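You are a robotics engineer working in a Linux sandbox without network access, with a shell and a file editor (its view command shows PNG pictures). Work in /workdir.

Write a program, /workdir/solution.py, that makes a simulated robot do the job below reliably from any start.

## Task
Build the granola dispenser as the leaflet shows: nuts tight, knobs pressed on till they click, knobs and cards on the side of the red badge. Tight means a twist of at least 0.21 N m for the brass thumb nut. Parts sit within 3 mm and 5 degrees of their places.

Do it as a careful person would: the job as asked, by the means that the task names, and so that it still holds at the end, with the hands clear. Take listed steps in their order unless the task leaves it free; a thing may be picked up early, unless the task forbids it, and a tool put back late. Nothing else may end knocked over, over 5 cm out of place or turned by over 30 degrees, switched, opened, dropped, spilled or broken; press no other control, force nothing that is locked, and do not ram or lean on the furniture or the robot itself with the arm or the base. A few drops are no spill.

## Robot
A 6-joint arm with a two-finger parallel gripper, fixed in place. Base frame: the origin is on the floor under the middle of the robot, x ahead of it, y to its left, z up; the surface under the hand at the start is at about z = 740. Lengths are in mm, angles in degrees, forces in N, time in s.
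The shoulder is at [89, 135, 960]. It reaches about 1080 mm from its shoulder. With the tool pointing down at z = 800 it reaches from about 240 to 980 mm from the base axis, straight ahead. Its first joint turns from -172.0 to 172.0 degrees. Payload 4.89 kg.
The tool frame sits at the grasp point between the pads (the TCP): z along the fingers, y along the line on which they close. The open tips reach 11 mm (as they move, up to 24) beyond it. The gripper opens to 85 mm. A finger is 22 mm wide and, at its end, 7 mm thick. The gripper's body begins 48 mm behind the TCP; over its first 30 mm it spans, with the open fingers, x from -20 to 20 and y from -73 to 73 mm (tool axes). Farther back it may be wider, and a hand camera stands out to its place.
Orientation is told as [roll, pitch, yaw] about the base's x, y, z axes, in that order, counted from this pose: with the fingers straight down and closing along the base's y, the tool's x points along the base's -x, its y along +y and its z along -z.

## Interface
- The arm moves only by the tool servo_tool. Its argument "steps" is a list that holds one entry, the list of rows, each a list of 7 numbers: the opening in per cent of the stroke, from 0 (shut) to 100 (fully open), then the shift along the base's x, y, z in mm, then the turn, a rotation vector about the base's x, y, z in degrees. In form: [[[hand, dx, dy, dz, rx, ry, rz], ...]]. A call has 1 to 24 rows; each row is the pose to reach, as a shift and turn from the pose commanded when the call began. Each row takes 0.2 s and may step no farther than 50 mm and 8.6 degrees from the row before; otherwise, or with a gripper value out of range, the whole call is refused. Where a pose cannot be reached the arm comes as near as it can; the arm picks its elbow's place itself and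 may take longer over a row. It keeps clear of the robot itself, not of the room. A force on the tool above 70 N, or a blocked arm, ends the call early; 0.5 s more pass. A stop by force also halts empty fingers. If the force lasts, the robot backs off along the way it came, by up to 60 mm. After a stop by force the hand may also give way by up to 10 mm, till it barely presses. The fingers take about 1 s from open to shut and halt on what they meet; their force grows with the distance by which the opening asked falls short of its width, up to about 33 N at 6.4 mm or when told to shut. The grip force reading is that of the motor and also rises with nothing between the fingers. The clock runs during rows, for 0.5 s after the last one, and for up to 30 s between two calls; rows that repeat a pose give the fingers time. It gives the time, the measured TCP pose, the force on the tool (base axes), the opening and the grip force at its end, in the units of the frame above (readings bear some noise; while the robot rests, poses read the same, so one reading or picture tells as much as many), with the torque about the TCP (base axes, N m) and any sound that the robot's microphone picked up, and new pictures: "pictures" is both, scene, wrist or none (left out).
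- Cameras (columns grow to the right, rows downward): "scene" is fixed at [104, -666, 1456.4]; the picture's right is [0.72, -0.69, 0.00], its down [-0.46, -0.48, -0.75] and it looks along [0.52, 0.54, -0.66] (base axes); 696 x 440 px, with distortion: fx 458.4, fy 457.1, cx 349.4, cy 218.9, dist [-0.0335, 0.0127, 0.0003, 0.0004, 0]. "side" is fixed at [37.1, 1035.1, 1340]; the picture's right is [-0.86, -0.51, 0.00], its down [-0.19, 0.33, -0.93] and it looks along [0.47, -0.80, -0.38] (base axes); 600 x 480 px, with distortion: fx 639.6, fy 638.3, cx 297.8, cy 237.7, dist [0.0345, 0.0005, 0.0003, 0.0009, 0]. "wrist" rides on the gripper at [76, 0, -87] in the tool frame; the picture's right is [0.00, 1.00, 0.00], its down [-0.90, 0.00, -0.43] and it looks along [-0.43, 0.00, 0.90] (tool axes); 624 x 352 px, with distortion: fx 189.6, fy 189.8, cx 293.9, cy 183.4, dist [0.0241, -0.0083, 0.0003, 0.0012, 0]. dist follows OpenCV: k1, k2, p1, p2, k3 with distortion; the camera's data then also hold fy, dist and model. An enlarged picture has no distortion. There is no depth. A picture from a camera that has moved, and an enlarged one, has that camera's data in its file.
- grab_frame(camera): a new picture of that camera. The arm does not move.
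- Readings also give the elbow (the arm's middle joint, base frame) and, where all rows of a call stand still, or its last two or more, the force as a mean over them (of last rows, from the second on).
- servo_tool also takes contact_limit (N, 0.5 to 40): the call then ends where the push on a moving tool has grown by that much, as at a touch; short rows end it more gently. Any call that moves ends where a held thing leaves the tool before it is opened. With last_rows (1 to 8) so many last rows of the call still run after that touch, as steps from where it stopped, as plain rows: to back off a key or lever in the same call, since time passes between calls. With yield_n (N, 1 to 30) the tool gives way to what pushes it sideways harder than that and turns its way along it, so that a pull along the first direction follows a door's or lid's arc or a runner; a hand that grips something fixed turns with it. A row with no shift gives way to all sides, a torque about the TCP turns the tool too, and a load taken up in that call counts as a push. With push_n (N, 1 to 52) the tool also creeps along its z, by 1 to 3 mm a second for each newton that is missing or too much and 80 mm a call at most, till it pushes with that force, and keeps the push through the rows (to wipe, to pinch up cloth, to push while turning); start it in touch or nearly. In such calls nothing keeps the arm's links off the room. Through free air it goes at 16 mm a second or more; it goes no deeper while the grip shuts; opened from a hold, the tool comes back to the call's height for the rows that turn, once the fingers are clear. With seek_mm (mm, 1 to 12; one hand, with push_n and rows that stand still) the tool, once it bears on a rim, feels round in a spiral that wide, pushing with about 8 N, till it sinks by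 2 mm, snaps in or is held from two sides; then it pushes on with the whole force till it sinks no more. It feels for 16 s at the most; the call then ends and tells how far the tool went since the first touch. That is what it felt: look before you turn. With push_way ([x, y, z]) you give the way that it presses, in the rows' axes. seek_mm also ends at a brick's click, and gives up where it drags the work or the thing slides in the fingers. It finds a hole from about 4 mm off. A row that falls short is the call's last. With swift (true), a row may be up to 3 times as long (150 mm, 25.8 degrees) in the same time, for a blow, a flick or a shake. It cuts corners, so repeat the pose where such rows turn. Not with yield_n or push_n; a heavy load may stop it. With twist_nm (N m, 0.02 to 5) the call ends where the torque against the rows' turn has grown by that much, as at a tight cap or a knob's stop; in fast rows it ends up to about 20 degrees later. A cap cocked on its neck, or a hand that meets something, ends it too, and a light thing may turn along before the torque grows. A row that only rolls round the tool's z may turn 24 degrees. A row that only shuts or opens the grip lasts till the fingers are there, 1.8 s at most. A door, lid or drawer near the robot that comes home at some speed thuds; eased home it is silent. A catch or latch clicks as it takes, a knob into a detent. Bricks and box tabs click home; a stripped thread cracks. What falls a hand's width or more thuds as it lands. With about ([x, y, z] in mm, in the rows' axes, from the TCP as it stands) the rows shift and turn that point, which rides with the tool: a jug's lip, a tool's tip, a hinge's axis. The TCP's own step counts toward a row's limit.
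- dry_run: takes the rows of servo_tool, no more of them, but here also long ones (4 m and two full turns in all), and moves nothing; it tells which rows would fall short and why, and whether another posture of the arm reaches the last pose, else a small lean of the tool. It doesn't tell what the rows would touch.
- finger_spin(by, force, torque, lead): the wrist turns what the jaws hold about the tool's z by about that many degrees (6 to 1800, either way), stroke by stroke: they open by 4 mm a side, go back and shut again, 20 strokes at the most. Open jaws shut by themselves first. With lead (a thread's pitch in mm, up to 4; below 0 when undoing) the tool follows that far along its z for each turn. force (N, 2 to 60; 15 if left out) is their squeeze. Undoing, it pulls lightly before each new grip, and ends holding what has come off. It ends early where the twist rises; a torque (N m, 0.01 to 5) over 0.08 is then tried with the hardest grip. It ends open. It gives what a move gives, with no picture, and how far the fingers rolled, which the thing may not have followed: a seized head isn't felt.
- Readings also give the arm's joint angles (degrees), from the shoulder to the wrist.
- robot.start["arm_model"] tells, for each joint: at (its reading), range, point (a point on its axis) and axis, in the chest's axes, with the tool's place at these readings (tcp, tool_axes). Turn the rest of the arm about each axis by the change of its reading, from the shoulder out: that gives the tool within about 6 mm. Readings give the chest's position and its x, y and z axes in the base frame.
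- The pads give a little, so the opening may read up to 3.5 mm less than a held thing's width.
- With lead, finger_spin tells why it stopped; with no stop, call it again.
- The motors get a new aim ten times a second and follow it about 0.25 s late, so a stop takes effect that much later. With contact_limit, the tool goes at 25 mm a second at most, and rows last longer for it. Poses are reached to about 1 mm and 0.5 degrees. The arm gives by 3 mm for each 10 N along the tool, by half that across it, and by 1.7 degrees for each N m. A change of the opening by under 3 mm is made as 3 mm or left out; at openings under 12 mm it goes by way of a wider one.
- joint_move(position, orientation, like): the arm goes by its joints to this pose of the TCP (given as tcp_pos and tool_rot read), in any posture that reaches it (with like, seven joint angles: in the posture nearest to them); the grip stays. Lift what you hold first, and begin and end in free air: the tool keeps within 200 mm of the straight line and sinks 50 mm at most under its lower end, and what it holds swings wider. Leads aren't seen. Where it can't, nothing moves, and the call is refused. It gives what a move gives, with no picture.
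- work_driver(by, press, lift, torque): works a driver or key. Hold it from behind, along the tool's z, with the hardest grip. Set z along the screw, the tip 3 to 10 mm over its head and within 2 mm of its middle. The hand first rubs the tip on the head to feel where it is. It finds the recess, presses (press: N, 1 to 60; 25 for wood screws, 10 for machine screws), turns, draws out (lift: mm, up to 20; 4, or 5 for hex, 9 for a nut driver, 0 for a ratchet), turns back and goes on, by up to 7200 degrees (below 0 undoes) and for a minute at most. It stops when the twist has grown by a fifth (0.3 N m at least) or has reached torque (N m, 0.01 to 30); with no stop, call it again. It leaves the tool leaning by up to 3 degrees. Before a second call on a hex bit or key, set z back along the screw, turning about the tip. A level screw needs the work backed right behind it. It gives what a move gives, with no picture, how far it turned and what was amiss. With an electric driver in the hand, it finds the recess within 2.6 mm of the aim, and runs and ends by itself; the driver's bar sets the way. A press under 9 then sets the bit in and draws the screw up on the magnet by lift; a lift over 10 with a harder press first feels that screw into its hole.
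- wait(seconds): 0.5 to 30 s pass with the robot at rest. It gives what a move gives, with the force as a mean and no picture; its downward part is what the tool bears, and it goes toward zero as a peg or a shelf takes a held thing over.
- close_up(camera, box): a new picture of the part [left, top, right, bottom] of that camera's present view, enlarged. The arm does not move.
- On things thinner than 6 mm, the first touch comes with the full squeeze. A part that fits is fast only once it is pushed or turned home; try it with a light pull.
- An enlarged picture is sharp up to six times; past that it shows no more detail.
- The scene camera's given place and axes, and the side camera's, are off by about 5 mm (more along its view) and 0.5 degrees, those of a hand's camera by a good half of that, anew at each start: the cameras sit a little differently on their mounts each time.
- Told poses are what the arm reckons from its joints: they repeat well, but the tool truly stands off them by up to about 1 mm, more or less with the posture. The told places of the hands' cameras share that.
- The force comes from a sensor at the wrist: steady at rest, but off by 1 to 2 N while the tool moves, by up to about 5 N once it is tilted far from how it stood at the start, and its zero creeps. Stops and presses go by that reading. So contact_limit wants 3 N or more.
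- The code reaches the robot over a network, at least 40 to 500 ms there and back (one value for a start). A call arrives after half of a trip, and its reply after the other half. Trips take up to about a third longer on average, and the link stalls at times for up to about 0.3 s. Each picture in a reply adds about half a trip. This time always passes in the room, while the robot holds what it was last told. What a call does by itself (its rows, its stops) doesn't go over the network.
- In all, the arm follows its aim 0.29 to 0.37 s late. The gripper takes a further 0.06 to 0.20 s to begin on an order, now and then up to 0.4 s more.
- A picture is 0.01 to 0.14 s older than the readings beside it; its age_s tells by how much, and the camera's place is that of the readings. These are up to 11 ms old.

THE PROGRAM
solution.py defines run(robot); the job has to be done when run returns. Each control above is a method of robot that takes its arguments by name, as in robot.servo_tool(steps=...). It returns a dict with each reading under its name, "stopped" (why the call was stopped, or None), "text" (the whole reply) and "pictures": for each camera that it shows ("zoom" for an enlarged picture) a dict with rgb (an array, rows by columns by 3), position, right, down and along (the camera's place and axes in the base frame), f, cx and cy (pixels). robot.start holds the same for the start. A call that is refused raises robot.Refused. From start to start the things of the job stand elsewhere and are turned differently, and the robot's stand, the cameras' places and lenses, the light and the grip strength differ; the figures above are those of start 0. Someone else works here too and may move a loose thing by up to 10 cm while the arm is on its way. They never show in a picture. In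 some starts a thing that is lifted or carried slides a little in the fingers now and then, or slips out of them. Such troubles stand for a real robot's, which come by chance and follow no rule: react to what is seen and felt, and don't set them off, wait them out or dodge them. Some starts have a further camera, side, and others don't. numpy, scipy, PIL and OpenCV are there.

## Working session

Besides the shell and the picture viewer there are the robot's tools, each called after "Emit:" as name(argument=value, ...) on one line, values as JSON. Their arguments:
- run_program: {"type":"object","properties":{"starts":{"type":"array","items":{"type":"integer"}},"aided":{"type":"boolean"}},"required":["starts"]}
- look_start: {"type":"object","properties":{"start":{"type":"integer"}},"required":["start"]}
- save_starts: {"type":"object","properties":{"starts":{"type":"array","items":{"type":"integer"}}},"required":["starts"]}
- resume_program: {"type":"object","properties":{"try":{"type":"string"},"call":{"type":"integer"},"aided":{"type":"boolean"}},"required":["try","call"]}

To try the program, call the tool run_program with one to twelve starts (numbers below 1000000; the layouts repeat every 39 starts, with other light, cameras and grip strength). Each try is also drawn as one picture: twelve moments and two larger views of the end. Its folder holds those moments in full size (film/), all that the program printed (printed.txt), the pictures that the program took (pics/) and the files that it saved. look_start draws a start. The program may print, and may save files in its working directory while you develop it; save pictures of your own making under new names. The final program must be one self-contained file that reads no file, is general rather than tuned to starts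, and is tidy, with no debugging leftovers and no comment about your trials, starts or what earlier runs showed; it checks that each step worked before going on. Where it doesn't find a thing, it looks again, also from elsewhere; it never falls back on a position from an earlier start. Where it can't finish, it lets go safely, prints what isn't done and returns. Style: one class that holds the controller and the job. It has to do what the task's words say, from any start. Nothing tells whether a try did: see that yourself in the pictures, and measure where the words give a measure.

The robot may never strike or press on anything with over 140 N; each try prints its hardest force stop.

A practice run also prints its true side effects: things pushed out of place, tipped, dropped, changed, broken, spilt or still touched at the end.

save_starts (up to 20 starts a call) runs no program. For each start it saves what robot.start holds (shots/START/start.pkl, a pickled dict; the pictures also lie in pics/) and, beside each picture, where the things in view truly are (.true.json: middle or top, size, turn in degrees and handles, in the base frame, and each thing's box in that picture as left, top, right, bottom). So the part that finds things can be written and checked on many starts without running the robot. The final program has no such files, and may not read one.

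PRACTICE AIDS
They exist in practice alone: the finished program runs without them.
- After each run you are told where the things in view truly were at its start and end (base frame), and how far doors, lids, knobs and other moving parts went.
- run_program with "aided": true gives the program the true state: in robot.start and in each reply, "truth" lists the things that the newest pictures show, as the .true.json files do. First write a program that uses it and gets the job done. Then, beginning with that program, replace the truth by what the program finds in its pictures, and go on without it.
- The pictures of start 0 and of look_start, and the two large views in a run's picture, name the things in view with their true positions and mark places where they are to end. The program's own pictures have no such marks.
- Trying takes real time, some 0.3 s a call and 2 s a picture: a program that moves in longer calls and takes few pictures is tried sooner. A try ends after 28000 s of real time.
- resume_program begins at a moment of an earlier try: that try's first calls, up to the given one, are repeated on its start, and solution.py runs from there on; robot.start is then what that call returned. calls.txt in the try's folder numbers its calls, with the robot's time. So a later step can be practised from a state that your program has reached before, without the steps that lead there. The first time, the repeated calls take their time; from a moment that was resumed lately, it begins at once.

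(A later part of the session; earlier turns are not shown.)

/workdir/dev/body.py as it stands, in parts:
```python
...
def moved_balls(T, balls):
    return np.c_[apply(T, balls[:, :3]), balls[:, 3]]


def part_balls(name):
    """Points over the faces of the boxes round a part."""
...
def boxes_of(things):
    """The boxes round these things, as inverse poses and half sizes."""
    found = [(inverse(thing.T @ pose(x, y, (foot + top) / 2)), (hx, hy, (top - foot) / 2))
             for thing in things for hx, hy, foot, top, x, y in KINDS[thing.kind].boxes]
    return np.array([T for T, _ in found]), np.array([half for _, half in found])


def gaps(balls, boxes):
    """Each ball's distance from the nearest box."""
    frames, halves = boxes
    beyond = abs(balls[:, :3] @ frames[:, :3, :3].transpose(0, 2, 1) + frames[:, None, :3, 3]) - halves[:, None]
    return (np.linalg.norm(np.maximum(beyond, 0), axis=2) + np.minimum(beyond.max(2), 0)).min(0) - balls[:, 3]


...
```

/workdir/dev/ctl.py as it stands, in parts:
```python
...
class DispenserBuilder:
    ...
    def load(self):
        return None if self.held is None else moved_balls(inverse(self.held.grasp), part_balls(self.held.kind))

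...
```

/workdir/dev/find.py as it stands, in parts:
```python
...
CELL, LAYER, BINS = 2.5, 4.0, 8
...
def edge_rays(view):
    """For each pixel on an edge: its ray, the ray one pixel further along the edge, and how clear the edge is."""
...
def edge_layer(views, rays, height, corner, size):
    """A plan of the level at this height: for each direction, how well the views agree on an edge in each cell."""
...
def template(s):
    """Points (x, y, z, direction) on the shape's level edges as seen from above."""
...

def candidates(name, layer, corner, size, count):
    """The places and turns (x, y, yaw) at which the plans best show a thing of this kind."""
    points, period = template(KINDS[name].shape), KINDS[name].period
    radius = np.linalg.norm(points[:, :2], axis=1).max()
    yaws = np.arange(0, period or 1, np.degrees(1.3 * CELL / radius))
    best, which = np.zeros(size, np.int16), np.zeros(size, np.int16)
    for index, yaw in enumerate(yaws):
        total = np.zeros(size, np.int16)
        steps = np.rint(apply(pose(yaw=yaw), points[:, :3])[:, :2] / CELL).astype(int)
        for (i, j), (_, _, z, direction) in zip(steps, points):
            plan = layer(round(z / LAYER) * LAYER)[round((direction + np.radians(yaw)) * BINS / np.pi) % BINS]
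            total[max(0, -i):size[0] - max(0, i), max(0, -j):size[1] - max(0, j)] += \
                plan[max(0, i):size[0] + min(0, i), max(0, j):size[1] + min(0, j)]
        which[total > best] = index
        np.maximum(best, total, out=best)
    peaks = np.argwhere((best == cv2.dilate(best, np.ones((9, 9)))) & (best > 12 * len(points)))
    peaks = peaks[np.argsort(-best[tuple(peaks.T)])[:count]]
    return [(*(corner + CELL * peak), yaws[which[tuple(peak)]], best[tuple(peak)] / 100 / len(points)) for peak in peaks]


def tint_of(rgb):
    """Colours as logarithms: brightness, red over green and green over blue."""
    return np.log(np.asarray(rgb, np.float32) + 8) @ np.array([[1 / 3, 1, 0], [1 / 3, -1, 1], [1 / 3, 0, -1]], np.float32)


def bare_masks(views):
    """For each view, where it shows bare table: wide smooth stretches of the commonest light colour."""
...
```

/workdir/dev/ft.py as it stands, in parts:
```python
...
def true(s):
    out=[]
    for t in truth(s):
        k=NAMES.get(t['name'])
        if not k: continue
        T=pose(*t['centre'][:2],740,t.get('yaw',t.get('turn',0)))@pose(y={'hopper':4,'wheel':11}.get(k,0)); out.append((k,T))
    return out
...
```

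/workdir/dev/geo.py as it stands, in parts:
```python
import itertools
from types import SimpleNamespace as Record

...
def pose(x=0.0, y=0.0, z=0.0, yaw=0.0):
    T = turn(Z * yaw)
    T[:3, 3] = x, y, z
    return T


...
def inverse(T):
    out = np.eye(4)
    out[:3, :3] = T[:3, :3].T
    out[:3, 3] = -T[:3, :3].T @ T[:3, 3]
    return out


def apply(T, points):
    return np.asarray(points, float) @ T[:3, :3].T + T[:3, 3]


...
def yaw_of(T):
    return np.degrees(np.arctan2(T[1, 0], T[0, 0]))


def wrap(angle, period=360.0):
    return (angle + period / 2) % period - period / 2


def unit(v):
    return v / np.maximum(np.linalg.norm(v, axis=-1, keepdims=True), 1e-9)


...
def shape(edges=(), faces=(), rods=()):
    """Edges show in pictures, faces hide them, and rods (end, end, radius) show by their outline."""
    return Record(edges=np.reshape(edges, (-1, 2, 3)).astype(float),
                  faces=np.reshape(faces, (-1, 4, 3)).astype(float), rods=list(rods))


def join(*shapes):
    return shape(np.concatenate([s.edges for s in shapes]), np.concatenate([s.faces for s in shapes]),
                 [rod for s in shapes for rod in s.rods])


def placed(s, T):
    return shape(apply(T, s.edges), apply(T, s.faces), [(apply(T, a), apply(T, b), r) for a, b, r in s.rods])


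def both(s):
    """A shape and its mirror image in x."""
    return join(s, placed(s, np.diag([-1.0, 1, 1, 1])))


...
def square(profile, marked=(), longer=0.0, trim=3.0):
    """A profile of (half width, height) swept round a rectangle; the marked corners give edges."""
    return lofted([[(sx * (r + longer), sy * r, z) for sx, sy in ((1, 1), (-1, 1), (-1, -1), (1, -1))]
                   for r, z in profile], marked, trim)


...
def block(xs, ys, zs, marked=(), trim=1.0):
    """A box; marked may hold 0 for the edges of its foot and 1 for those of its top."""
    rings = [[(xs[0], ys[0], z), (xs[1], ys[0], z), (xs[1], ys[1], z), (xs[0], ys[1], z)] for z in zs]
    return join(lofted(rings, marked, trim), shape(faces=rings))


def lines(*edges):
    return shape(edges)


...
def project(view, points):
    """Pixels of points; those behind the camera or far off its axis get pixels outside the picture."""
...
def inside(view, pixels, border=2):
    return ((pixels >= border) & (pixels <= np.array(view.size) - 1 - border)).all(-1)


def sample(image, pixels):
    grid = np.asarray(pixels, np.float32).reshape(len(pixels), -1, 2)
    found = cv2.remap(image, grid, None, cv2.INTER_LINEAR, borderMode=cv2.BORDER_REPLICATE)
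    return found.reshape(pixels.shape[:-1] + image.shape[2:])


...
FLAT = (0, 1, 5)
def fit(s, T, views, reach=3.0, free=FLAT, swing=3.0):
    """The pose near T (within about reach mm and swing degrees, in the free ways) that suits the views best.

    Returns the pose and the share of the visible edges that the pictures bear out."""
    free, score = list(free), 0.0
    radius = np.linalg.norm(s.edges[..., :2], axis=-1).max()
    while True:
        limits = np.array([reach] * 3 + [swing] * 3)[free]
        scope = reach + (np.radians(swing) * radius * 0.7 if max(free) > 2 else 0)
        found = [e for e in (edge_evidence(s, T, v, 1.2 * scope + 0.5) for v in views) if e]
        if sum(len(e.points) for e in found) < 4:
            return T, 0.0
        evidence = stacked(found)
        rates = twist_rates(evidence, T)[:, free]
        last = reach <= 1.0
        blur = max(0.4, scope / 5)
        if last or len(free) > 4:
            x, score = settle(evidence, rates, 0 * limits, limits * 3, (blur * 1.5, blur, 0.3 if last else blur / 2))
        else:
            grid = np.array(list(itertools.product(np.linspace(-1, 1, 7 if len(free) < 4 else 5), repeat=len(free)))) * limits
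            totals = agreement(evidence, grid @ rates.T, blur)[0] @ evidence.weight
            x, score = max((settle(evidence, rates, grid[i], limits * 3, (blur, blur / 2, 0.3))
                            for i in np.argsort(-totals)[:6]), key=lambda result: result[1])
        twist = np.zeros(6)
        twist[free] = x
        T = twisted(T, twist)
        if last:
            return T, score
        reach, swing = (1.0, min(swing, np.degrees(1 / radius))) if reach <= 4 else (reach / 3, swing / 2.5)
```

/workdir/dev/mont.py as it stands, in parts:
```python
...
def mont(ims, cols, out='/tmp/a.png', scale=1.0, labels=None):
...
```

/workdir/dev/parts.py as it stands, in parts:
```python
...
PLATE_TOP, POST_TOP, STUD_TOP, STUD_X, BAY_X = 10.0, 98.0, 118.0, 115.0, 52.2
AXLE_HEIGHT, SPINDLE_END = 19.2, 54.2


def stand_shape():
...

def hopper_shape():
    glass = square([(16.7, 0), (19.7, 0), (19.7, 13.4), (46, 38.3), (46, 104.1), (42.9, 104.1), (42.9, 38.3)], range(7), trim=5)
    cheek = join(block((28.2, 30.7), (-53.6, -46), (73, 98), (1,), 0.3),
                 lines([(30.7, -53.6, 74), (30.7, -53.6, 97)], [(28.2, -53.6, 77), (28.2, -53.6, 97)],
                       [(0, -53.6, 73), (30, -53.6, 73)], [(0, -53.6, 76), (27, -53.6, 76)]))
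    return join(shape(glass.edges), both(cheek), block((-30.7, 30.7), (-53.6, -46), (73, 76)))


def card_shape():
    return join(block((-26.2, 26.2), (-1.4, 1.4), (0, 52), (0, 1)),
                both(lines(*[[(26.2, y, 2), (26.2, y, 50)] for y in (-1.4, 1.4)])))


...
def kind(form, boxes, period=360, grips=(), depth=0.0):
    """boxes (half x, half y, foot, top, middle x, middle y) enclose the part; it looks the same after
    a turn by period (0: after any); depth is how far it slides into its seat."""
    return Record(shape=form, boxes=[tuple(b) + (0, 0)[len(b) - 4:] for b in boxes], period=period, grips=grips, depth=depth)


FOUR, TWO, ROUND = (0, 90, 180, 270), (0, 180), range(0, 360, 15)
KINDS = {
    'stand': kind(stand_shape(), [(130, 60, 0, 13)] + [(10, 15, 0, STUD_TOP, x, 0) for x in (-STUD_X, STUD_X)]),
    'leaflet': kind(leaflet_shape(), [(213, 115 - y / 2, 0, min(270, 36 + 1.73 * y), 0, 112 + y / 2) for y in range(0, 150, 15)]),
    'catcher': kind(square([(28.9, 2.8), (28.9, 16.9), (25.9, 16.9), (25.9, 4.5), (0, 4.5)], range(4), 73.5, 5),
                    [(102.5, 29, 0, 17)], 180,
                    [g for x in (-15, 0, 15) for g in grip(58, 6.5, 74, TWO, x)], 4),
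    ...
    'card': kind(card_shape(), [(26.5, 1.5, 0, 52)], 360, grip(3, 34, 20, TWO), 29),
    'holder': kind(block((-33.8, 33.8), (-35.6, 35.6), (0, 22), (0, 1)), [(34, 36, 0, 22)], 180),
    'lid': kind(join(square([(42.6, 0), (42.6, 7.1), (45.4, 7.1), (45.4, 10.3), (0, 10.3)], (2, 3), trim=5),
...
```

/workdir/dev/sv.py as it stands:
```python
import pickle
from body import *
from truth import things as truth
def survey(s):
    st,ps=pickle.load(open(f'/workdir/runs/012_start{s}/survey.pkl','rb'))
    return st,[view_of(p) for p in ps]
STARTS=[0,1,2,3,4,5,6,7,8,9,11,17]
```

View /tmp/a.png

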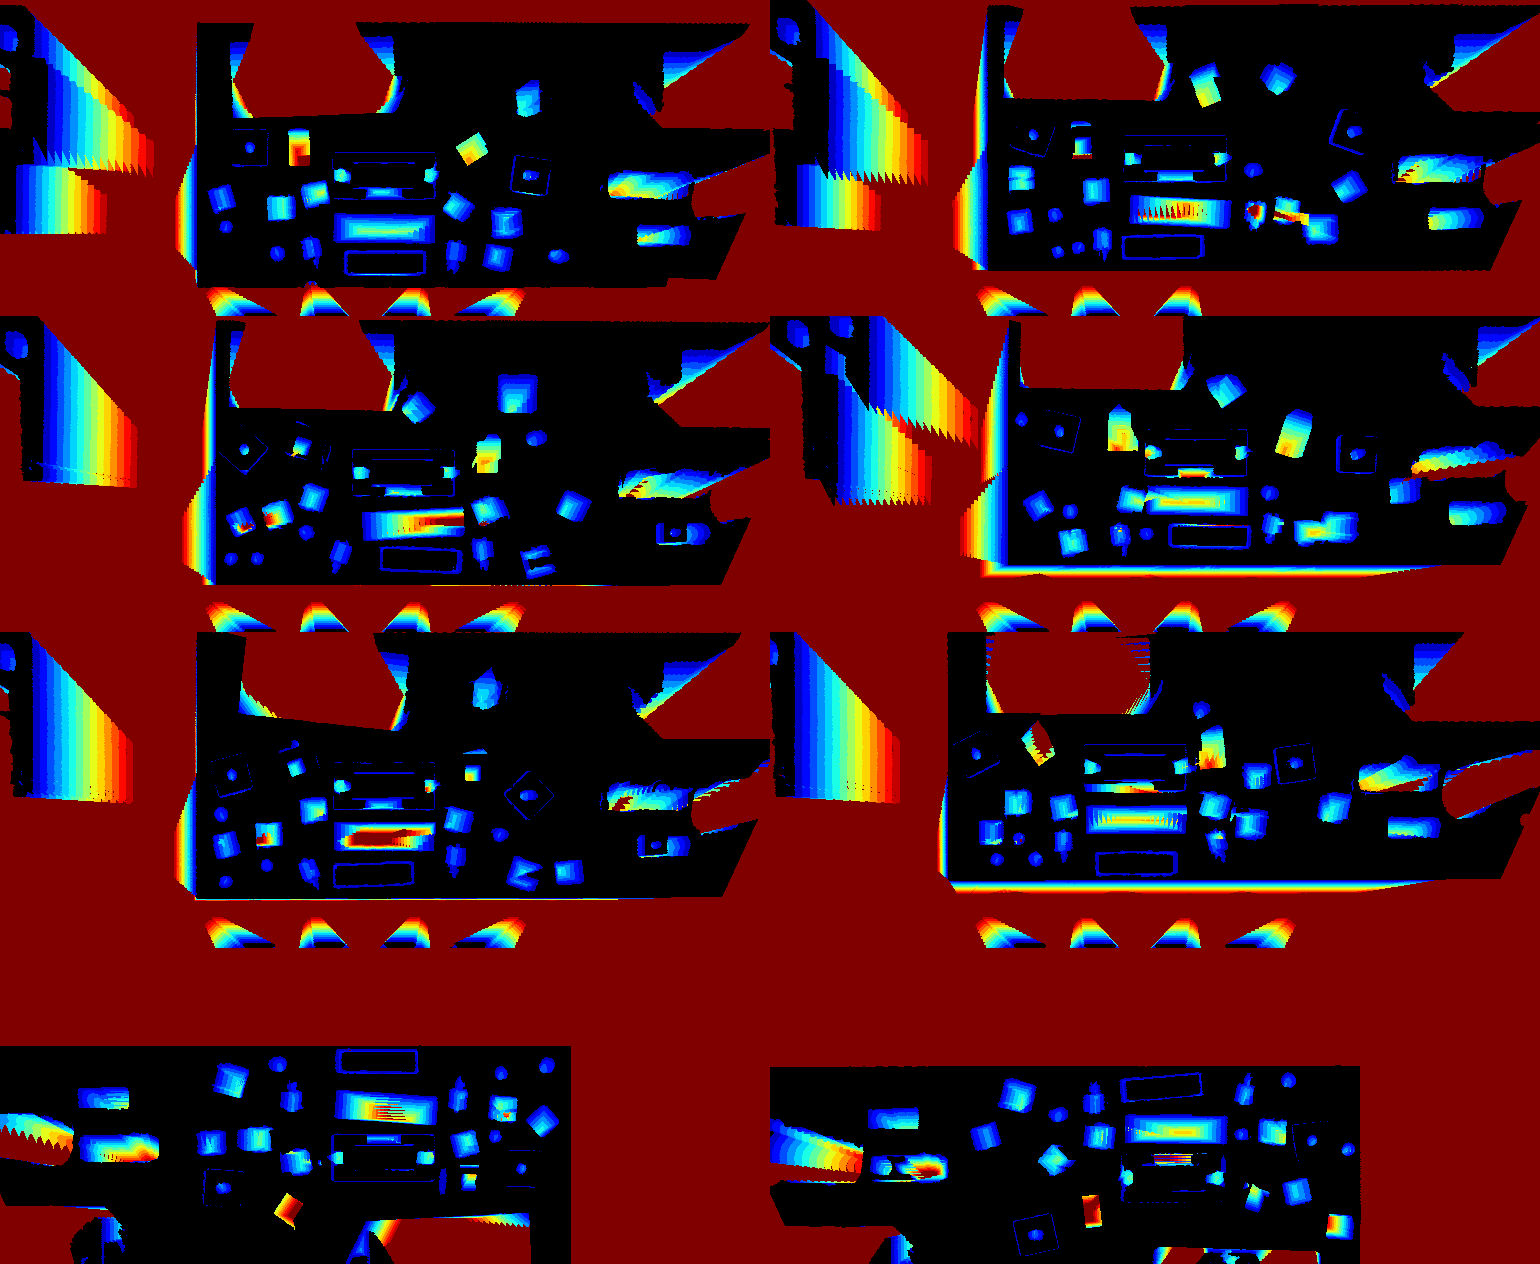

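```bash
cd /workdir/dev; python3 - <<'E'
s=open('geo.py').read()
s=s.replace('''        blur = max(0.4, scope / 5)
''','''        count = {1: 81, 2: 13, 3: 7}.get(len(free), 5)
        blur = max(0.4, scope / max(5, count - 2))
''').replace("np.linspace(-1, 1, 7 if len(free) < 4 else 5)","np.linspace(-1, 1, count)")
open('geo.py','w').write(s)
s=open('parts.py').read()
s=s.replace("'holder': kind(block((-33.8, 33.8), (-35.6, 35.6), (0, 22), (0, 1)), [(34, 36, 0, 22)], 180),","""'holder': kind(join(block((-33.8, 33.8), (-35.6, 35.6), (0, 22), (0, 1)), *[placed(card_shape(), slot) for slot in SLOTS]),
                   [(34, 36, 0, 22)], 180),""")
s=s.replace("AXLE_HEIGHT, SPINDLE_END = 19.2, 54.2\n","AXLE_HEIGHT, SPINDLE_END = 19.2, 54.2\nSLOTS = pose(0, -22, 5), pose(0, 22, 5)\n")
open('parts.py','w').write(s)
E
cat > col.py <<'E'
from ft import *
def quad(x,y,z): return [(a*x,b*y,z) for a in(-1,1) for b in(-1,1)]
PR={'stand':[(x,-49,10.2) for x in(-42,-34,34,42)],'catcher':quad(50,10,4.5),'bridge':quad(90,20,10),'nut':quad(6.4,6.4,17.3),'chute':quad(22.4,10,26.4)+quad(10,22.4,26.4),
'housing':quad(26.8,15,61)+quad(17,26.8,61),'wheel':quad(9,12,22),'knob':quad(6,6,20.3),'seal':quad(25.4,12,15.2)+quad(12,25.4,15.2),'hopper':quad(30,30,30),'lid':quad(28,28,10.3),'holder':[(x,y,50) for x in(-20,20) for y in(-22,22)],'leaflet':quad(100,0,20)}
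def near(vs,T,n=4):
    ok=[v for v in vs if inside(v,project(v,T[:3,3]+Z*20),10)]
    return sorted(ok,key=lambda v:np.linalg.norm(v.T[:3,3]-T[:3,3]))[:n]
def colour(name,T,vs,pts):
    out=[]
    for v in vs:
        uv=project(v,apply(T,pts)); 
        if not inside(v,uv).all(): continue
        a=np.linspace(0,6.28,40); r=KINDS[name].boxes[0][:2]
        ring=project(v,apply(T,np.c_[(r[0]+25)*1.3*np.cos(a),(r[1]+25)*1.3*np.sin(a),0*a])); ring=ring[inside(v,ring)]
        t=tint_of(sample(v.rgb,ring)); t=np.median(t[t[:,0]>=np.median(t[:,0])],0)
        out.append(np.median(tint_of(sample(v.rgb,uv)),0)-t)
    return np.median(out,0) if out else np.zeros(3)
R=[]
for s in STARTS:
    st,vs=survey(s); t0=time.time()
    corner=np.array([380.,-820]); size=(310,656)
    rays=[edge_rays(v) for v in vs]
    layer=functools.cache(lambda z:edge_layer(vs,rays,740+z,corner,size))
    tr=true(s)
    for name in KINDS:
        if name in('card','leaflet'): continue
        for x,y,yaw,sc in candidates(name,layer,corner,size,5):
            K=KINDS[name]; T=pose(x,y,740,yaw); nv=near(vs,T)
            res=[fit(K.shape,T@pose(yaw=a),nv,4,FLAT if K.period else (0,1),4) for a in {'hopper':(0,90,180,270)}.get(name,(0,))]
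            T,f=max(res,key=lambda r:r[1]); tag=''
            for k,G in tr:
                if np.hypot(*(T-G)[:2,3])<10: tag=('*' if abs(wrap(yaw_of(T)-yaw_of(G),KINDS[k].period))<8 else '?') if k==name else k[:3]
            R.append((s,name,T,sc,f,colour(name,T,nv,np.array(PR[name])),tag,sorted(r[1] for r in res)))
    print(s,time.time()-t0)
pickle.dump(R,open('col.pkl','wb'))
E
python3 col.py; python3 - <<'E'
import pickle,numpy as np
np.set_printoptions(precision=2,suppress=True,linewidth=170)
R=pickle.load(open('/workdir/dev/col.pkl','rb'))
N={'stand':1,'catcher':1,'bridge':1,'holder':1}
for name in dict.fromkeys(r[1] for r in R):
    good=[];bad=[]
    for s in dict.fromkeys(r[0] for r in R):
        rs=[r for r in R if r[0]==s and r[1]==name]
        if name in('stand','nut','knob','holder'):
            rs.sort(key=lambda r:-r[3]-r[4]); g=rs[:N.get(name,2)]; b=rs[N.get(name,2):]
        else: g=[r for r in rs if r[6] in('*','?')]; b=[r for r in rs if r[6] not in('*','?')]
        good+=g;bad+=b
    f=lambda L:np.array([[r[3],r[4],*r[5]] for r in L])
    print(name,len(good),'wrong yaw',[(r[0],np.array(r[7])) for r in good if r[6]=='?']); print('   good min',f(good).min(0),'med',np.median(f(good),0),'max',f(good).max(0))
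    for r in sorted(bad,key=lambda r:-r[3]-r[4])[:3]: print('      bad',r[0],f([r])[0],r[6],r[2][:2,3].round())
    if name=='hopper': print(np.array([r[7][3]-r[7][2] for r in good]))
E
```

```text
0 6.73184871673584
1 7.27039361000061
2 7.124030590057373
3 7.442389726638794
4 7.066101551055908
5 7.177177667617798
6 7.379274129867554
7 7.747326135635376
8 7.44125509262085
9 6.716921091079712
11 7.118366479873657
17 6.9530885219573975
stand 12 wrong yaw []
   good min [ 0.67  0.57 -0.61  0.63  0.01] med [ 0.7   0.63 -0.52  0.66  0.02] max [ 0.73  0.72 -0.45  0.78  0.04]
      bad 6 [ 0.48  0.37 -0.01  0.16  0.03]  [795. -98.]
      bad 8 [ 0.45  0.39 -0.05  0.    0.  ]  [ 797. -155.]
      bad 0 [ 0.43  0.32 -0.03 -0.01 -0.  ]  [513. -23.]
catcher 12 wrong yaw []
   good min [ 0.65  0.45 -1.    0.   -0.01] med [ 0.68  0.52 -0.88  0.01 -0.  ] max [ 0.73  0.66 -0.82  0.02  0.01]
      bad 11 [ 0.49  0.44 -0.38  0.04  0.06]  [ 478. -323.]
      bad 4 [ 0.52  0.39  0.06 -0.   -0.  ]  [ 575. -185.]
      bad 4 [ 0.55  0.35 -0.08  0.01  0.01]  [ 786. -146.]
bridge 12 wrong yaw []
   good min [ 0.59  0.39 -0.51  0.21  0.25] med [ 0.64  0.59 -0.42  0.22  0.26] max [ 0.71  0.67 -0.36  0.25  0.29]
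      bad 4 [ 0.42  0.37 -0.74  0.12  0.14]  [722. -56.]
      bad 2 [ 0.34  0.42 -0.2   0.14  0.15]  [656. -17.]
      bad 7 [ 0.4   0.36 -0.37  0.11  0.15]  [ 669. -153.]
nut 24 wrong yaw []
   good min [ 0.41  0.34 -0.58  0.12  0.65] med [ 0.48  0.45 -0.4   0.22  0.96] max [ 0.53  0.58 -0.16  0.26  1.  ]
      bad 3 [ 0.32  0.37 -0.93  0.   -0.  ]  [599. 276.]
      bad 7 [ 0.33  0.34 -0.82  0.01  0.01]  [726. 379.]
      bad 2 [ 0.33  0.33 -0.89  0.03  0.02] lid [854. 315.]
chute 24 wrong yaw []
   good min [ 0.56  0.42 -1.34 -0.   -0.01] med [ 0.61  0.47 -1.06  0.01 -0.  ] max [ 0.65  0.61 -0.87  0.03  0.01]
      bad 6 [ 0.53  0.31 -0.62 -0.41  0.53] sea [ 716. -505.]
      bad 4 [ 0.52  0.3  -0.67 -0.41  0.56] sea [ 744. -690.]
      bad 8 [ 0.51  0.29 -0.76 -0.26  0.38] sea [ 608. -603.]
housing 24 wrong yaw []
   good min [ 0.42  0.41 -0.03 -0.04 -0.04] med [0.48 0.51 0.08 0.03 0.03] max [0.54 0.67 0.26 0.04 0.05]
      bad 2 [ 0.48  0.35 -0.25 -0.13  0.29] sea [666. 326.]
      bad 5 [ 0.41  0.4  -0.5  -0.01 -0.  ] chu [654. 279.]
      bad 7 [ 0.44  0.34 -0.32  0.    0.  ] chu [737. 133.]
wheel 24 wrong yaw []
   good min [ 0.47  0.36 -1.13  0.69  0.64] med [ 0.55  0.48 -0.99  0.7   0.7 ] max [ 0.6   0.64 -0.71  0.74  0.75]
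      bad 5 [ 0.55  0.32 -0.38  0.13  0.  ]  [746.  15.]
      bad 4 [ 0.56  0.31 -0.34  0.2   0.  ]  [ 793. -137.]
      bad 4 [ 0.56  0.29 -0.34  0.21  0.  ]  [ 793. -148.]
knob 24 wrong yaw []
   good min [ 0.45  0.4  -1.02  0.   -0.01] med [ 0.52  0.52 -0.93  0.01  0.  ] max [ 0.58  0.65 -0.77  0.08  0.03]
      bad 5 [0.49 0.35 0.03 0.03 0.04]  [ 642. -758.]
      bad 9 [0.46 0.34 0.01 0.01 0.02]  [ 692. -757.]
      bad 11 [0.47 0.32 0.13 0.03 0.05]  [811. 716.]
seal 24 wrong yaw []
   good min [ 0.55  0.4  -0.63 -0.43  0.5 ] med [ 0.65  0.62 -0.55 -0.41  0.58] max [ 0.7   0.78 -0.48 -0.32  0.61]
      bad 3 [ 0.56  0.47 -1.26  0.01 -0.01]  [ 991. -153.]
      bad 3 [ 0.55  0.42 -1.22 -0.02 -0.01] chu [736. 186.]
      bad 7 [ 0.52  0.44 -1.44  0.    0.02] chu [ 714. -232.]
hopper 24 wrong yaw [(2, array([0.43, 0.45, 0.45, 0.46])), (6, array([0.42, 0.43, 0.43, 0.43])), (8, array([0.39, 0.4 , 0.4 , 0.41])), (9, array([0.37, 0.37, 0.38, 0.38]))]
   good min [ 0.49  0.37 -0.28 -0.06 -0.  ] med [ 0.53  0.43 -0.17 -0.05  0.  ] max [ 0.56  0.52 -0.05 -0.02  0.01]
      bad 11 [ 0.31  0.28 -0.15 -0.03  0.  ]  [ 594. -244.]
      bad 4 [ 0.32  0.27 -0.25 -0.04  0.  ]  [925.  39.]
      bad 6 [ 0.3   0.27 -0.08 -0.03 -0.  ]  [806. 173.]
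[0.   0.02 0.03 0.01 0.02 0.   0.01 0.02 0.04 0.01 0.01 0.01 0.   0.01 0.   0.02 0.03 0.   0.   0.02 0.03 0.02 0.01 0.  ]
holder 12 wrong yaw []
   good min [ 0.44  0.36 -0.52 -0.04  0.1 ] med [ 0.54  0.48 -0.41  0.01  0.19] max [ 0.6   0.57 -0.33  0.07  0.24]
      bad 2 [ 0.46  0.4  -1.08  0.26  0.11]  [462.  -9.]
      bad 2 [ 0.47  0.38 -1.03  0.26  0.11]  [462.  11.]
      bad 8 [ 0.45  0.38 -1.05  0.24  0.11]  [464. -13.]
lid 24 wrong yaw []
   good min [ 0.5   0.39 -1.07 -0.   -0.01] med [ 0.63  0.64 -0.9   0.01  0.  ] max [ 0.69  0.79 -0.75  0.03  0.02]
      bad 11 [ 0.26  0.31 -0.14 -0.   -0.  ]  [ 759. -137.]
      bad 7 [ 0.26  0.31 -0.13 -0.05  0.01] hop [ 837. -281.]
      bad 4 [ 0.26  0.29 -0.42  0.01 -0.  ]  [ 646. -133.]
```

```bash
cd /workdir/dev; python3 - <<'E'
from ft import *; from mont import mont
R=pickle.load(open('col.pkl','rb'))
ims=[];lab=[]
for s in (0,4,9,11,17,3):
    st,vs=survey(s)
    for k,T in true(s):
        if k!='card': continue
        for side in(-1,1):
            ok=[v for v in vs if inside(v,project(v,T[:3,3]+Z*35),12)]
            v=max(ok,key=lambda v:side*unit(v.T[:3,3]-T[:3,3])@T[:3,1])
            U,H=np.meshgrid(np.arange(-35,35,.4),np.arange(65,-5,-.4)); P=apply(T,np.stack([-side*U,0*U,H],-1))
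            ims.append(sample(v.rgb,project(v,P))); lab.append('%d %s %.2f'%(s,'front' if side<0 else 'back',side*unit(v.T[:3,3]-T[:3,3])@T[:3,1]))
mont(ims,8,labels=lab)
E
```

```text
(no output)
```

View /tmp/a.png

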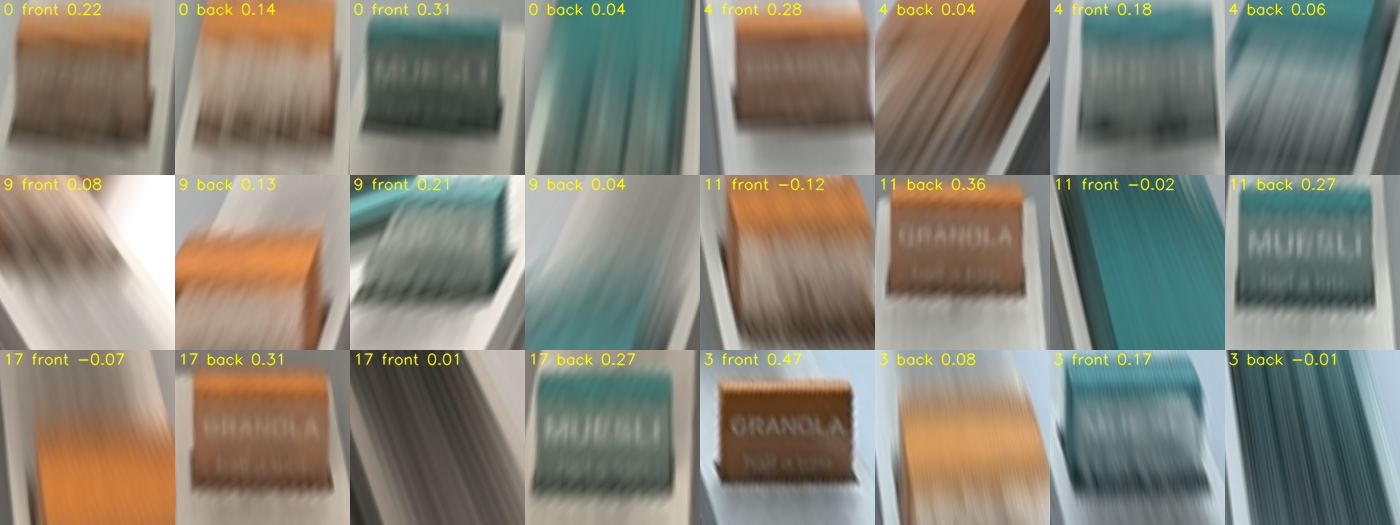

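```bash
cd /workdir/dev; python3 - <<'E'
s=open('parts.py').read()
a=s.index('def hopper_shape'); b=s.index('def card_shape')
s=s[:a]+'''def pocket_shape():
    cheek = join(block((28.2, 30.7), (-53.6, -46), (73, 98), (1,), 0.3),
                 lines([(30.7, -53.6, 74), (30.7, -53.6, 97)], [(28.2, -53.6, 77), (28.2, -53.6, 97)],
                       [(0, -53.6, 73), (30, -53.6, 73)], [(0, -53.6, 76), (27, -53.6, 76)]))
    return join(both(cheek), block((-30.7, 30.7), (-53.6, -46), (73, 76)))


def hopper_shape():
    glass = square([(16.7, 0), (19.7, 0), (19.7, 13.4), (46, 38.3), (46, 104.1), (42.9, 104.1), (42.9, 38.3)], range(7), trim=5)
    return join(shape(glass.edges), pocket_shape())


'''+s[b:]
s+='''

def spots(x, y, z):
    return [(a * x, b * y, z) for a in (-1, 1) for b in (-1, 1)]


# Colours are bounds on brightness, red over green and green over blue, as logarithms against the table's.
DARK, PALE = ((-9, -0.2, -0.2), (-0.45, 0.2, 0.2)), ((-0.4, -0.13, -0.13), (9, 0.13, 0.13))
RED, ORANGE = ((-9, 0.3, -0.2), (0.1, 9, 0.25)), ((-9, 0.2, 0.2), (0.2, 9, 9))
BRASS, WOOD = ((-9, -0.1, 0.2), (9, 0.45, 9)), ((-0.9, 0.08, 0.1), (0.1, 0.45, 0.5))
GREEN, TEAL = ((-9, -9, 0.2), (0.2, -0.15, 9)), ((-9, -9, -0.25), (0, -0.15, 0.2))

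# How many of each kind there are, and the colours that it shows at which of its points.
KIT = {
    'stand': (1, [(RED, [(x, -49, 10.2) for x in (-42, -34, 34, 42)])]),
    'leaflet': (1, []),
    'catcher': (1, [(DARK, spots(50, 10, 4.5))]),
    'bridge': (1, [(WOOD, spots(90, 20, 10))]),
    'nut': (2, [(BRASS, spots(6.4, 6.4, 17.3))]),
    'chute': (2, [(DARK, spots(22.4, 10, 26.4) + spots(10, 22.4, 26.4))]),
    'housing': (2, [(PALE, spots(26.8, 15, 61) + spots(17, 26.8, 61))]),
    'wheel': (2, [(ORANGE, spots(9, 12, 22))]),
    'knob': (2, [(DARK, spots(7, 7, 20.3))]),
    'seal': (2, [(GREEN, spots(25.4, 12, 15.2) + spots(12, 25.4, 15.2))]),
    'hopper': (2, [(PALE, spots(30, 30, 30))]),
    'holder': (1, [(colour, apply(slot, spots(20, 0.7, 52) + spots(22, 0, 48))) for colour, slot in zip((ORANGE, TEAL), SLOTS)]),
    'lid': (2, [(DARK, spots(28, 28, 10.3))]),
}
'''
s=s.replace("[(34, 36, 0, 22)], 180),","[(34, 36, 0, 22)]),")
open('parts.py','w').write(s)
s=open('find.py').read()
s=s.replace('''def candidates(name, layer, corner, size, count):
    """The places and turns (x, y, yaw) at which the plans best show a thing of this kind."""
    points, period = template(KINDS[name].shape), KINDS[name].period''','''def candidates(name, layer, allowed, count):
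    """The allowed cells, turns and scores at which the plans best show a thing of this kind."""
    points, period, size = template(KINDS[name].shape), KINDS[name].period, allowed.shape''')
s=s.replace('''    peaks = np.argwhere((best == cv2.dilate(best, np.ones((9, 9)))) & (best > 12 * len(points)))
    peaks = peaks[np.argsort(-best[tuple(peaks.T)])[:count]]
    return [(*(corner + CELL * peak), yaws[which[tuple(peak)]], best[tuple(peak)] / 100 / len(points)) for peak in peaks]
''','''    best = np.float32(allowed * best / 100 / len(points))
    peaks = np.argwhere((best == cv2.dilate(best, np.ones((9, 9)))) & (best > 0.15))
    peaks = peaks[np.argsort(-best[tuple(peaks.T)])[:count]]
    return [(peak, yaws[which[tuple(peak)]], best[tuple(peak)]) for peak in peaks]
''')
s+='''

def showing(views, point, count=4):
    """The nearest views that have this point in them."""
    seeing = [view for view in views if inside(view, project(view, point), 10)]
    return sorted(seeing, key=lambda view: np.linalg.norm(view.T[:3, 3] - point))[:count]


def colour_share(colour, points, views):
    """The share of these points that show this colour, judged against the light parts of each picture."""
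    hits = []
    for view in views:
        pixels = project(view, points)
        all_over = tint_of(view.rgb[::12, ::12].reshape(-1, 3))
        table = np.median(all_over[all_over[:, 0] >= np.percentile(all_over[:, 0], 70)], axis=0)
        tint = tint_of(sample(view.rgb, pixels)) - table
        hits += list(((tint > colour[0]) & (tint < colour[1])).all(1)[inside(view, pixels)])
    return np.mean(hits) if hits else 0.0


def facing(name, T, views):
    """T turned so that the badge, the orange card or the pocket is in front, and how well the colours suit it."""
    if name == 'hopper':
        T = max((T @ pose(yaw=yaw) for yaw in FOUR), key=lambda T: fit(pocket_shape(), T, views, 1.0, (1,))[1])
    options = [T, T @ pose(yaw=180)] if name in ('stand', 'holder') else [T]
    shares = [max((colour_share(colour, apply(T, points), views) for colour, points in KIT[name][1]), default=1) for T in options]
    return options[np.argmax(shares)], max(shares)


def examine(name, T, views):
    """A candidate's pose, refined, and its merit; the merit is 0 if its colours or edges are wrong."""
    form = KINDS[name].shape
    views = showing(views, apply(T, form.edges.mean((0, 1)) / 2), 8 if name == 'leaflet' else 4)
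    if facing(name, T, views)[1] < 0.15:
        return T, 0.0
    if name == 'leaflet':
        T = fit(form, fit(form, T, views, 4, (1, 5), 1)[0], views, 80, (0,))[0]
    T, score = fit(form, T, views, 4, FLAT if KINDS[name].period else (0, 1), 4)
    T, share = facing(name, T, views)
    return T, (score + 0.2 * share) * (score > 0.25 and share > 0.25)


def overlap(one, other):
    return gaps(moved_balls(one.T, part_balls(one.kind)), boxes_of([other])).min() < -4 or \\
        np.linalg.norm(one.T[:3, 3] - other.T[:3, 3]) < 22


def detect(views, wanted, known, corner, allowed):
    """Finds up to so many things of each wanted kind on the allowed cells, clear of the known ones."""
    rays = [edge_rays(view) for view in views]
    layer = functools.cache(lambda z: edge_layer(views, rays, corner[2] + z, corner[:2], allowed.shape))
    options = []
    for name, count in wanted.items():
        for cell, yaw, score in candidates(name, layer, allowed, count + 5):
            T, merit = examine(name, pose(*corner[:2] + CELL * cell, corner[2], yaw), views)
            if merit and score + merit > 0.75:
                options.append(Record(kind=name, T=T, merit=score + merit))
    found = []
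    for thing in sorted(options, key=lambda thing: -thing.merit):
        if sum(other.kind == thing.kind for other in found) < wanted[thing.kind] and \\
                not any(overlap(thing, other) or overlap(other, thing) for other in found + known):
            found.append(thing)
    return found


def plan_points(corner, size, z=0.0):
    return corner + np.dstack([*np.meshgrid(*(CELL * np.arange(n) for n in size), indexing='ij'), np.full(size, z)])


def seen_bare(views, masks, points):
    """Through which of these points some view sees bare table."""
    bare = np.zeros(points.shape[:-1], bool)
    for view, mask in zip(views, masks):
        pixels = project(view, points)
        bare |= inside(view, pixels) & (sample(mask, pixels) > 0)
    return bare


def table_top(bare):
    """The cells within the outline of the widest bare stretch."""
    _, label, stats, _ = cv2.connectedComponentsWithStats(np.uint8(bare))
    widest = label == 1 + np.argmax(stats[1:, cv2.CC_STAT_AREA])
    return cv2.fillConvexPoly(np.zeros(bare.shape, np.uint8), cv2.convexHull(cv2.findNonZero(np.uint8(widest))), 1)
'''
open('find.py','w').write(s)
s=open('geo.py').read().replace('import itertools\n','import functools\nimport itertools\n'); open('geo.py','w').write(s)
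E
cat > ft2.py <<'E'
from ft import *; import find
OUT={}
for s in eval(sys.argv[1]):
    st,vs=survey(s); t0=time.time()
    corner=np.array([380.,-900,740]); size=(310,720)
    masks=bare_masks(vs); bare=seen_bare(vs,masks,plan_points(corner,size)); top=table_top(bare)
    F=detect(vs,{k:n for k,(n,_) in KIT.items()},[],corner,cv2.dilate(top,np.ones((13,13))))
    tr=true(s); OUT[s]=F
    msg=[]
    for k,T in tr:
        if k=='card': c=[f.T@sl for f in F if f.kind=='holder' for sl in SLOTS]
        else: c=[f.T for f in F if f.kind==k]
        if not c: msg.append('NO '+k); continue
        G=min(c,key=lambda G:np.hypot(*(G-T)[:2,3])); d=np.hypot(*(G-T)[:2,3]); a=wrap(yaw_of(G)-yaw_of(T),KINDS[k].period)
        if d>9 or abs(a)>4: msg.append('BAD %s %.0f %.0f'%(k,d,a))
    L=[f for f in F if f.kind=='leaflet']; S=[f for f in F if f.kind=='stand'][0]
    print(s,'%.1fs'%(time.time()-t0),len(F),msg,'lowest',[(f.kind,round(f.merit,2)) for f in F[-3:]],'leaflet',[((inverse(S.T)@f.T)[:2,3].round(),round(yaw_of(inverse(S.T)@f.T),1),round(f.merit,2)) for f in L],'stand',S.T[:2,3].round(),round(yaw_of(S.T),1))
pickle.dump(OUT,open('found.pkl','wb'))
E
python3 ft2.py STARTS
```

```text
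0 12.2s 21 [] lowest [('nut', np.float64(1.13)), ('hopper', np.float64(1.13)), ('leaflet', np.float64(1.05))] leaflet [(array([-183.,  158.]), np.float64(2.0), np.float64(1.05))] stand [745. -48.] -90.1
1 11.0s 21 [] lowest [('nut', np.float64(0.98)), ('hopper', np.float64(0.98)), ('nut', np.float64(0.96))] leaflet [(array([-232.,  160.]), np.float64(-0.6), np.float64(1.07))] stand [ 789. -100.] -89.7
2 11.3s 21 [] lowest [('nut', np.float64(1.17)), ('housing', np.float64(1.15)), ('leaflet', np.float64(1.06))] leaflet [(array([-242.,  170.]), np.float64(-1.1), np.float64(1.06))] stand [793. -97.] -90.2
3 11.0s 20 ['BAD hopper 2 180', 'BAD hopper 1 91'] lowest [('nut', np.float64(1.02)), ('nut', np.float64(0.96)), ('holder', np.float64(0.94))] leaflet [] stand [847. -51.] -89.4
4 10.9s 20 [] lowest [('hopper', np.float64(1.13)), ('nut', np.float64(1.12)), ('nut', np.float64(1.06))] leaflet [] stand [ 846. -155.] -90.1
5 10.3s 21 [] lowest [('hopper', np.float64(1.18)), ('leaflet', np.float64(1.06)), ('hopper', np.float64(0.96))] leaflet [(array([-258.,  161.]), np.float64(0.5), np.float64(1.06))] stand [797.   3.] -89.7
6 11.1s 21 [] lowest [('nut', np.float64(1.13)), ('leaflet', np.float64(1.08)), ('hopper', np.float64(1.07))] leaflet [(array([-212.,  169.]), np.float64(-0.9), np.float64(1.08))] stand [796. -49.] -89.7
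7 12.6s 20 ['BAD hopper 5 90'] lowest [('housing', np.float64(1.11)), ('wheel', np.float64(1.1)), ('holder', np.float64(1.02))] leaflet [] stand [800. -48.] -89.9
8 10.5s 21 [] lowest [('leaflet', np.float64(1.11)), ('hopper', np.float64(1.06)), ('nut', np.float64(1.04))] leaflet [(array([-251.,  150.]), np.float64(-2.7), np.float64(1.11))] stand [ 797. -103.] -90.0
9 11.2s 20 [] lowest [('housing', np.float64(1.05)), ('nut', np.float64(1.04)), ('nut', np.float64(1.02))] leaflet [] stand [848.   2.] -89.6
11 11.1s 21 [] lowest [('hopper', np.float64(1.18)), ('leaflet', np.float64(1.17)), ('hopper', np.float64(1.12))] leaflet [(array([-169.,  154.]), np.float64(3.0), np.float64(1.17))] stand [656. -46.] 89.9
17 12.6s 20 [] lowest [('hopper', np.float64(1.07)), ('nut', np.float64(1.06)), ('housing', np.float64(1.01))] leaflet [] stand [603. -97.] 90.0
```

```bash
cd /workdir/dev; cat > ft3.py <<'E'
from ft import *; import find
for s in eval(sys.argv[1]):
    st,vs=survey(s)
    corner=np.array([380.,-900,740]); size=(310,720)
    masks=bare_masks(vs); bare=seen_bare(vs,masks,plan_points(corner,size)); top=table_top(bare)
    rays=[edge_rays(v) for v in vs]
    layer=functools.cache(lambda z:edge_layer(vs,rays,740+z,corner[:2],size))
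    print(s)
    for cell,yaw,sc in candidates('leaflet',layer,cv2.dilate(top,np.ones((13,13))),6):
        T=pose(*corner[:2]+CELL*cell,740,yaw); G,m=examine('leaflet',T,vs)
        print('  ',T[:2,3],round(yaw,1),round(float(sc),2),G[:2,3].round(),round(yaw_of(G),1),round(m,2))
E
python3 ft3.py "[3,4,7,17]"
```

```text
3
   [1042.5  205. ] 95.5 0.42 [1046.  200.] 96.2 0.49
   [1042.5  182.5] 94.8 0.42 [1051.  149.] 93.5 0.52
   [1045.   152.5] 94.8 0.39 [1053.  119.] 93.7 0.52
   [1047.5  120. ] 94.0 0.38 [1054.   91.] 93.3 0.5
   [1035.   267.5] 96.3 0.37 [1038.  268.] 96.7 0.5
   [1042.5   90. ] 91.7 0.37 [1048.  201.] 93.5 0.51
4
   [1030.   137.5] 90.9 0.33 [1036.  154.] 93.3 0.0
   [ 657.5 -285. ] 89.4 0.33 [ 659. -257.] 90.0 0.47
   [ 657.5 -255. ] 90.2 0.33 [ 659. -257.] 90.0 0.46
   [1022.5  120. ] 89.4 0.32 [1029.   60.] 89.0 0.0
   [1022.5  100. ] 89.4 0.32 [1029.   56.] 88.2 0.0
   [ 657.5 -315. ] 89.4 0.32 [ 659. -300.] 90.0 0.45
7
   [ 655. -130.] 90.2 0.31 [ 654. -138.] 90.0 0.0
   [655.  -37.5] 90.2 0.31 [654. -63.] 90.1 0.0
   [652.5  47.5] 90.2 0.31 [654.   9.] 90.2 0.0
   [655.  -67.5] 90.2 0.31 [ 654. -132.] 90.0 0.0
   [ 655. -100.] 90.2 0.31 [654. -59.] 90.1 0.0
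   [652.5  15. ] 90.2 0.31 [654.  27.] 90.4 0.0
17
   [570. -30.] 269.8 0.29 [571. -12.] -89.6 0.0
   [ 570.  -177.5] 269.8 0.29 [ 572. -190.] -89.7 0.0
   [570. -60.] 269.8 0.29 [571. -28.] -89.6 0.0
   [577.5   5. ] 266.7 0.28 [571. -13.] -89.5 0.0
   [ 570.  -122.5] 269.8 0.28 [ 570. -189.] -89.6 0.0
   [570.  -92.5] 269.8 0.28 [569. -16.] -89.5 0.46
```

```bash
cd /workdir/dev; python3 - <<'E'
from ft import *; from draw import *; from mont import mont
F=pickle.load(open('found.pkl','rb')); ims=[];lab=[]
for s in(3,7):
    st,vs=survey(s)
    for k,T in true(s):
        if k!='hopper':continue
        G=min((f.T for f in F[s] if f.kind=='hopper'),key=lambda G:np.hypot(*(G-T)[:2,3]))
        G=G@pose(yaw=round(wrap(yaw_of(T)-yaw_of(G))/90)*90)
        for v in showing(vs,G[:3,3]+Z*25,5):
            c=project(v,G[:3,3]+Z*60); M=np.float32([[2,0,150-2*c[0]],[0,2,150-2*c[1]]])
            im=cv2.warpAffine(v.rgb,M,(300,300),flags=cv2.INTER_CUBIC); p=project(v,apply(G,[0,-60,80]))*2+M[:,2]; cv2.circle(im,(int(p[0]),int(p[1])),3,(255,0,0),-1)
            ims.append(im);lab.append(s)
        while len(ims)%5: ims.append(ims[-1]*0); lab.append('')
mont(ims,5,labels=lab)
E
```

```text
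(no output)
```

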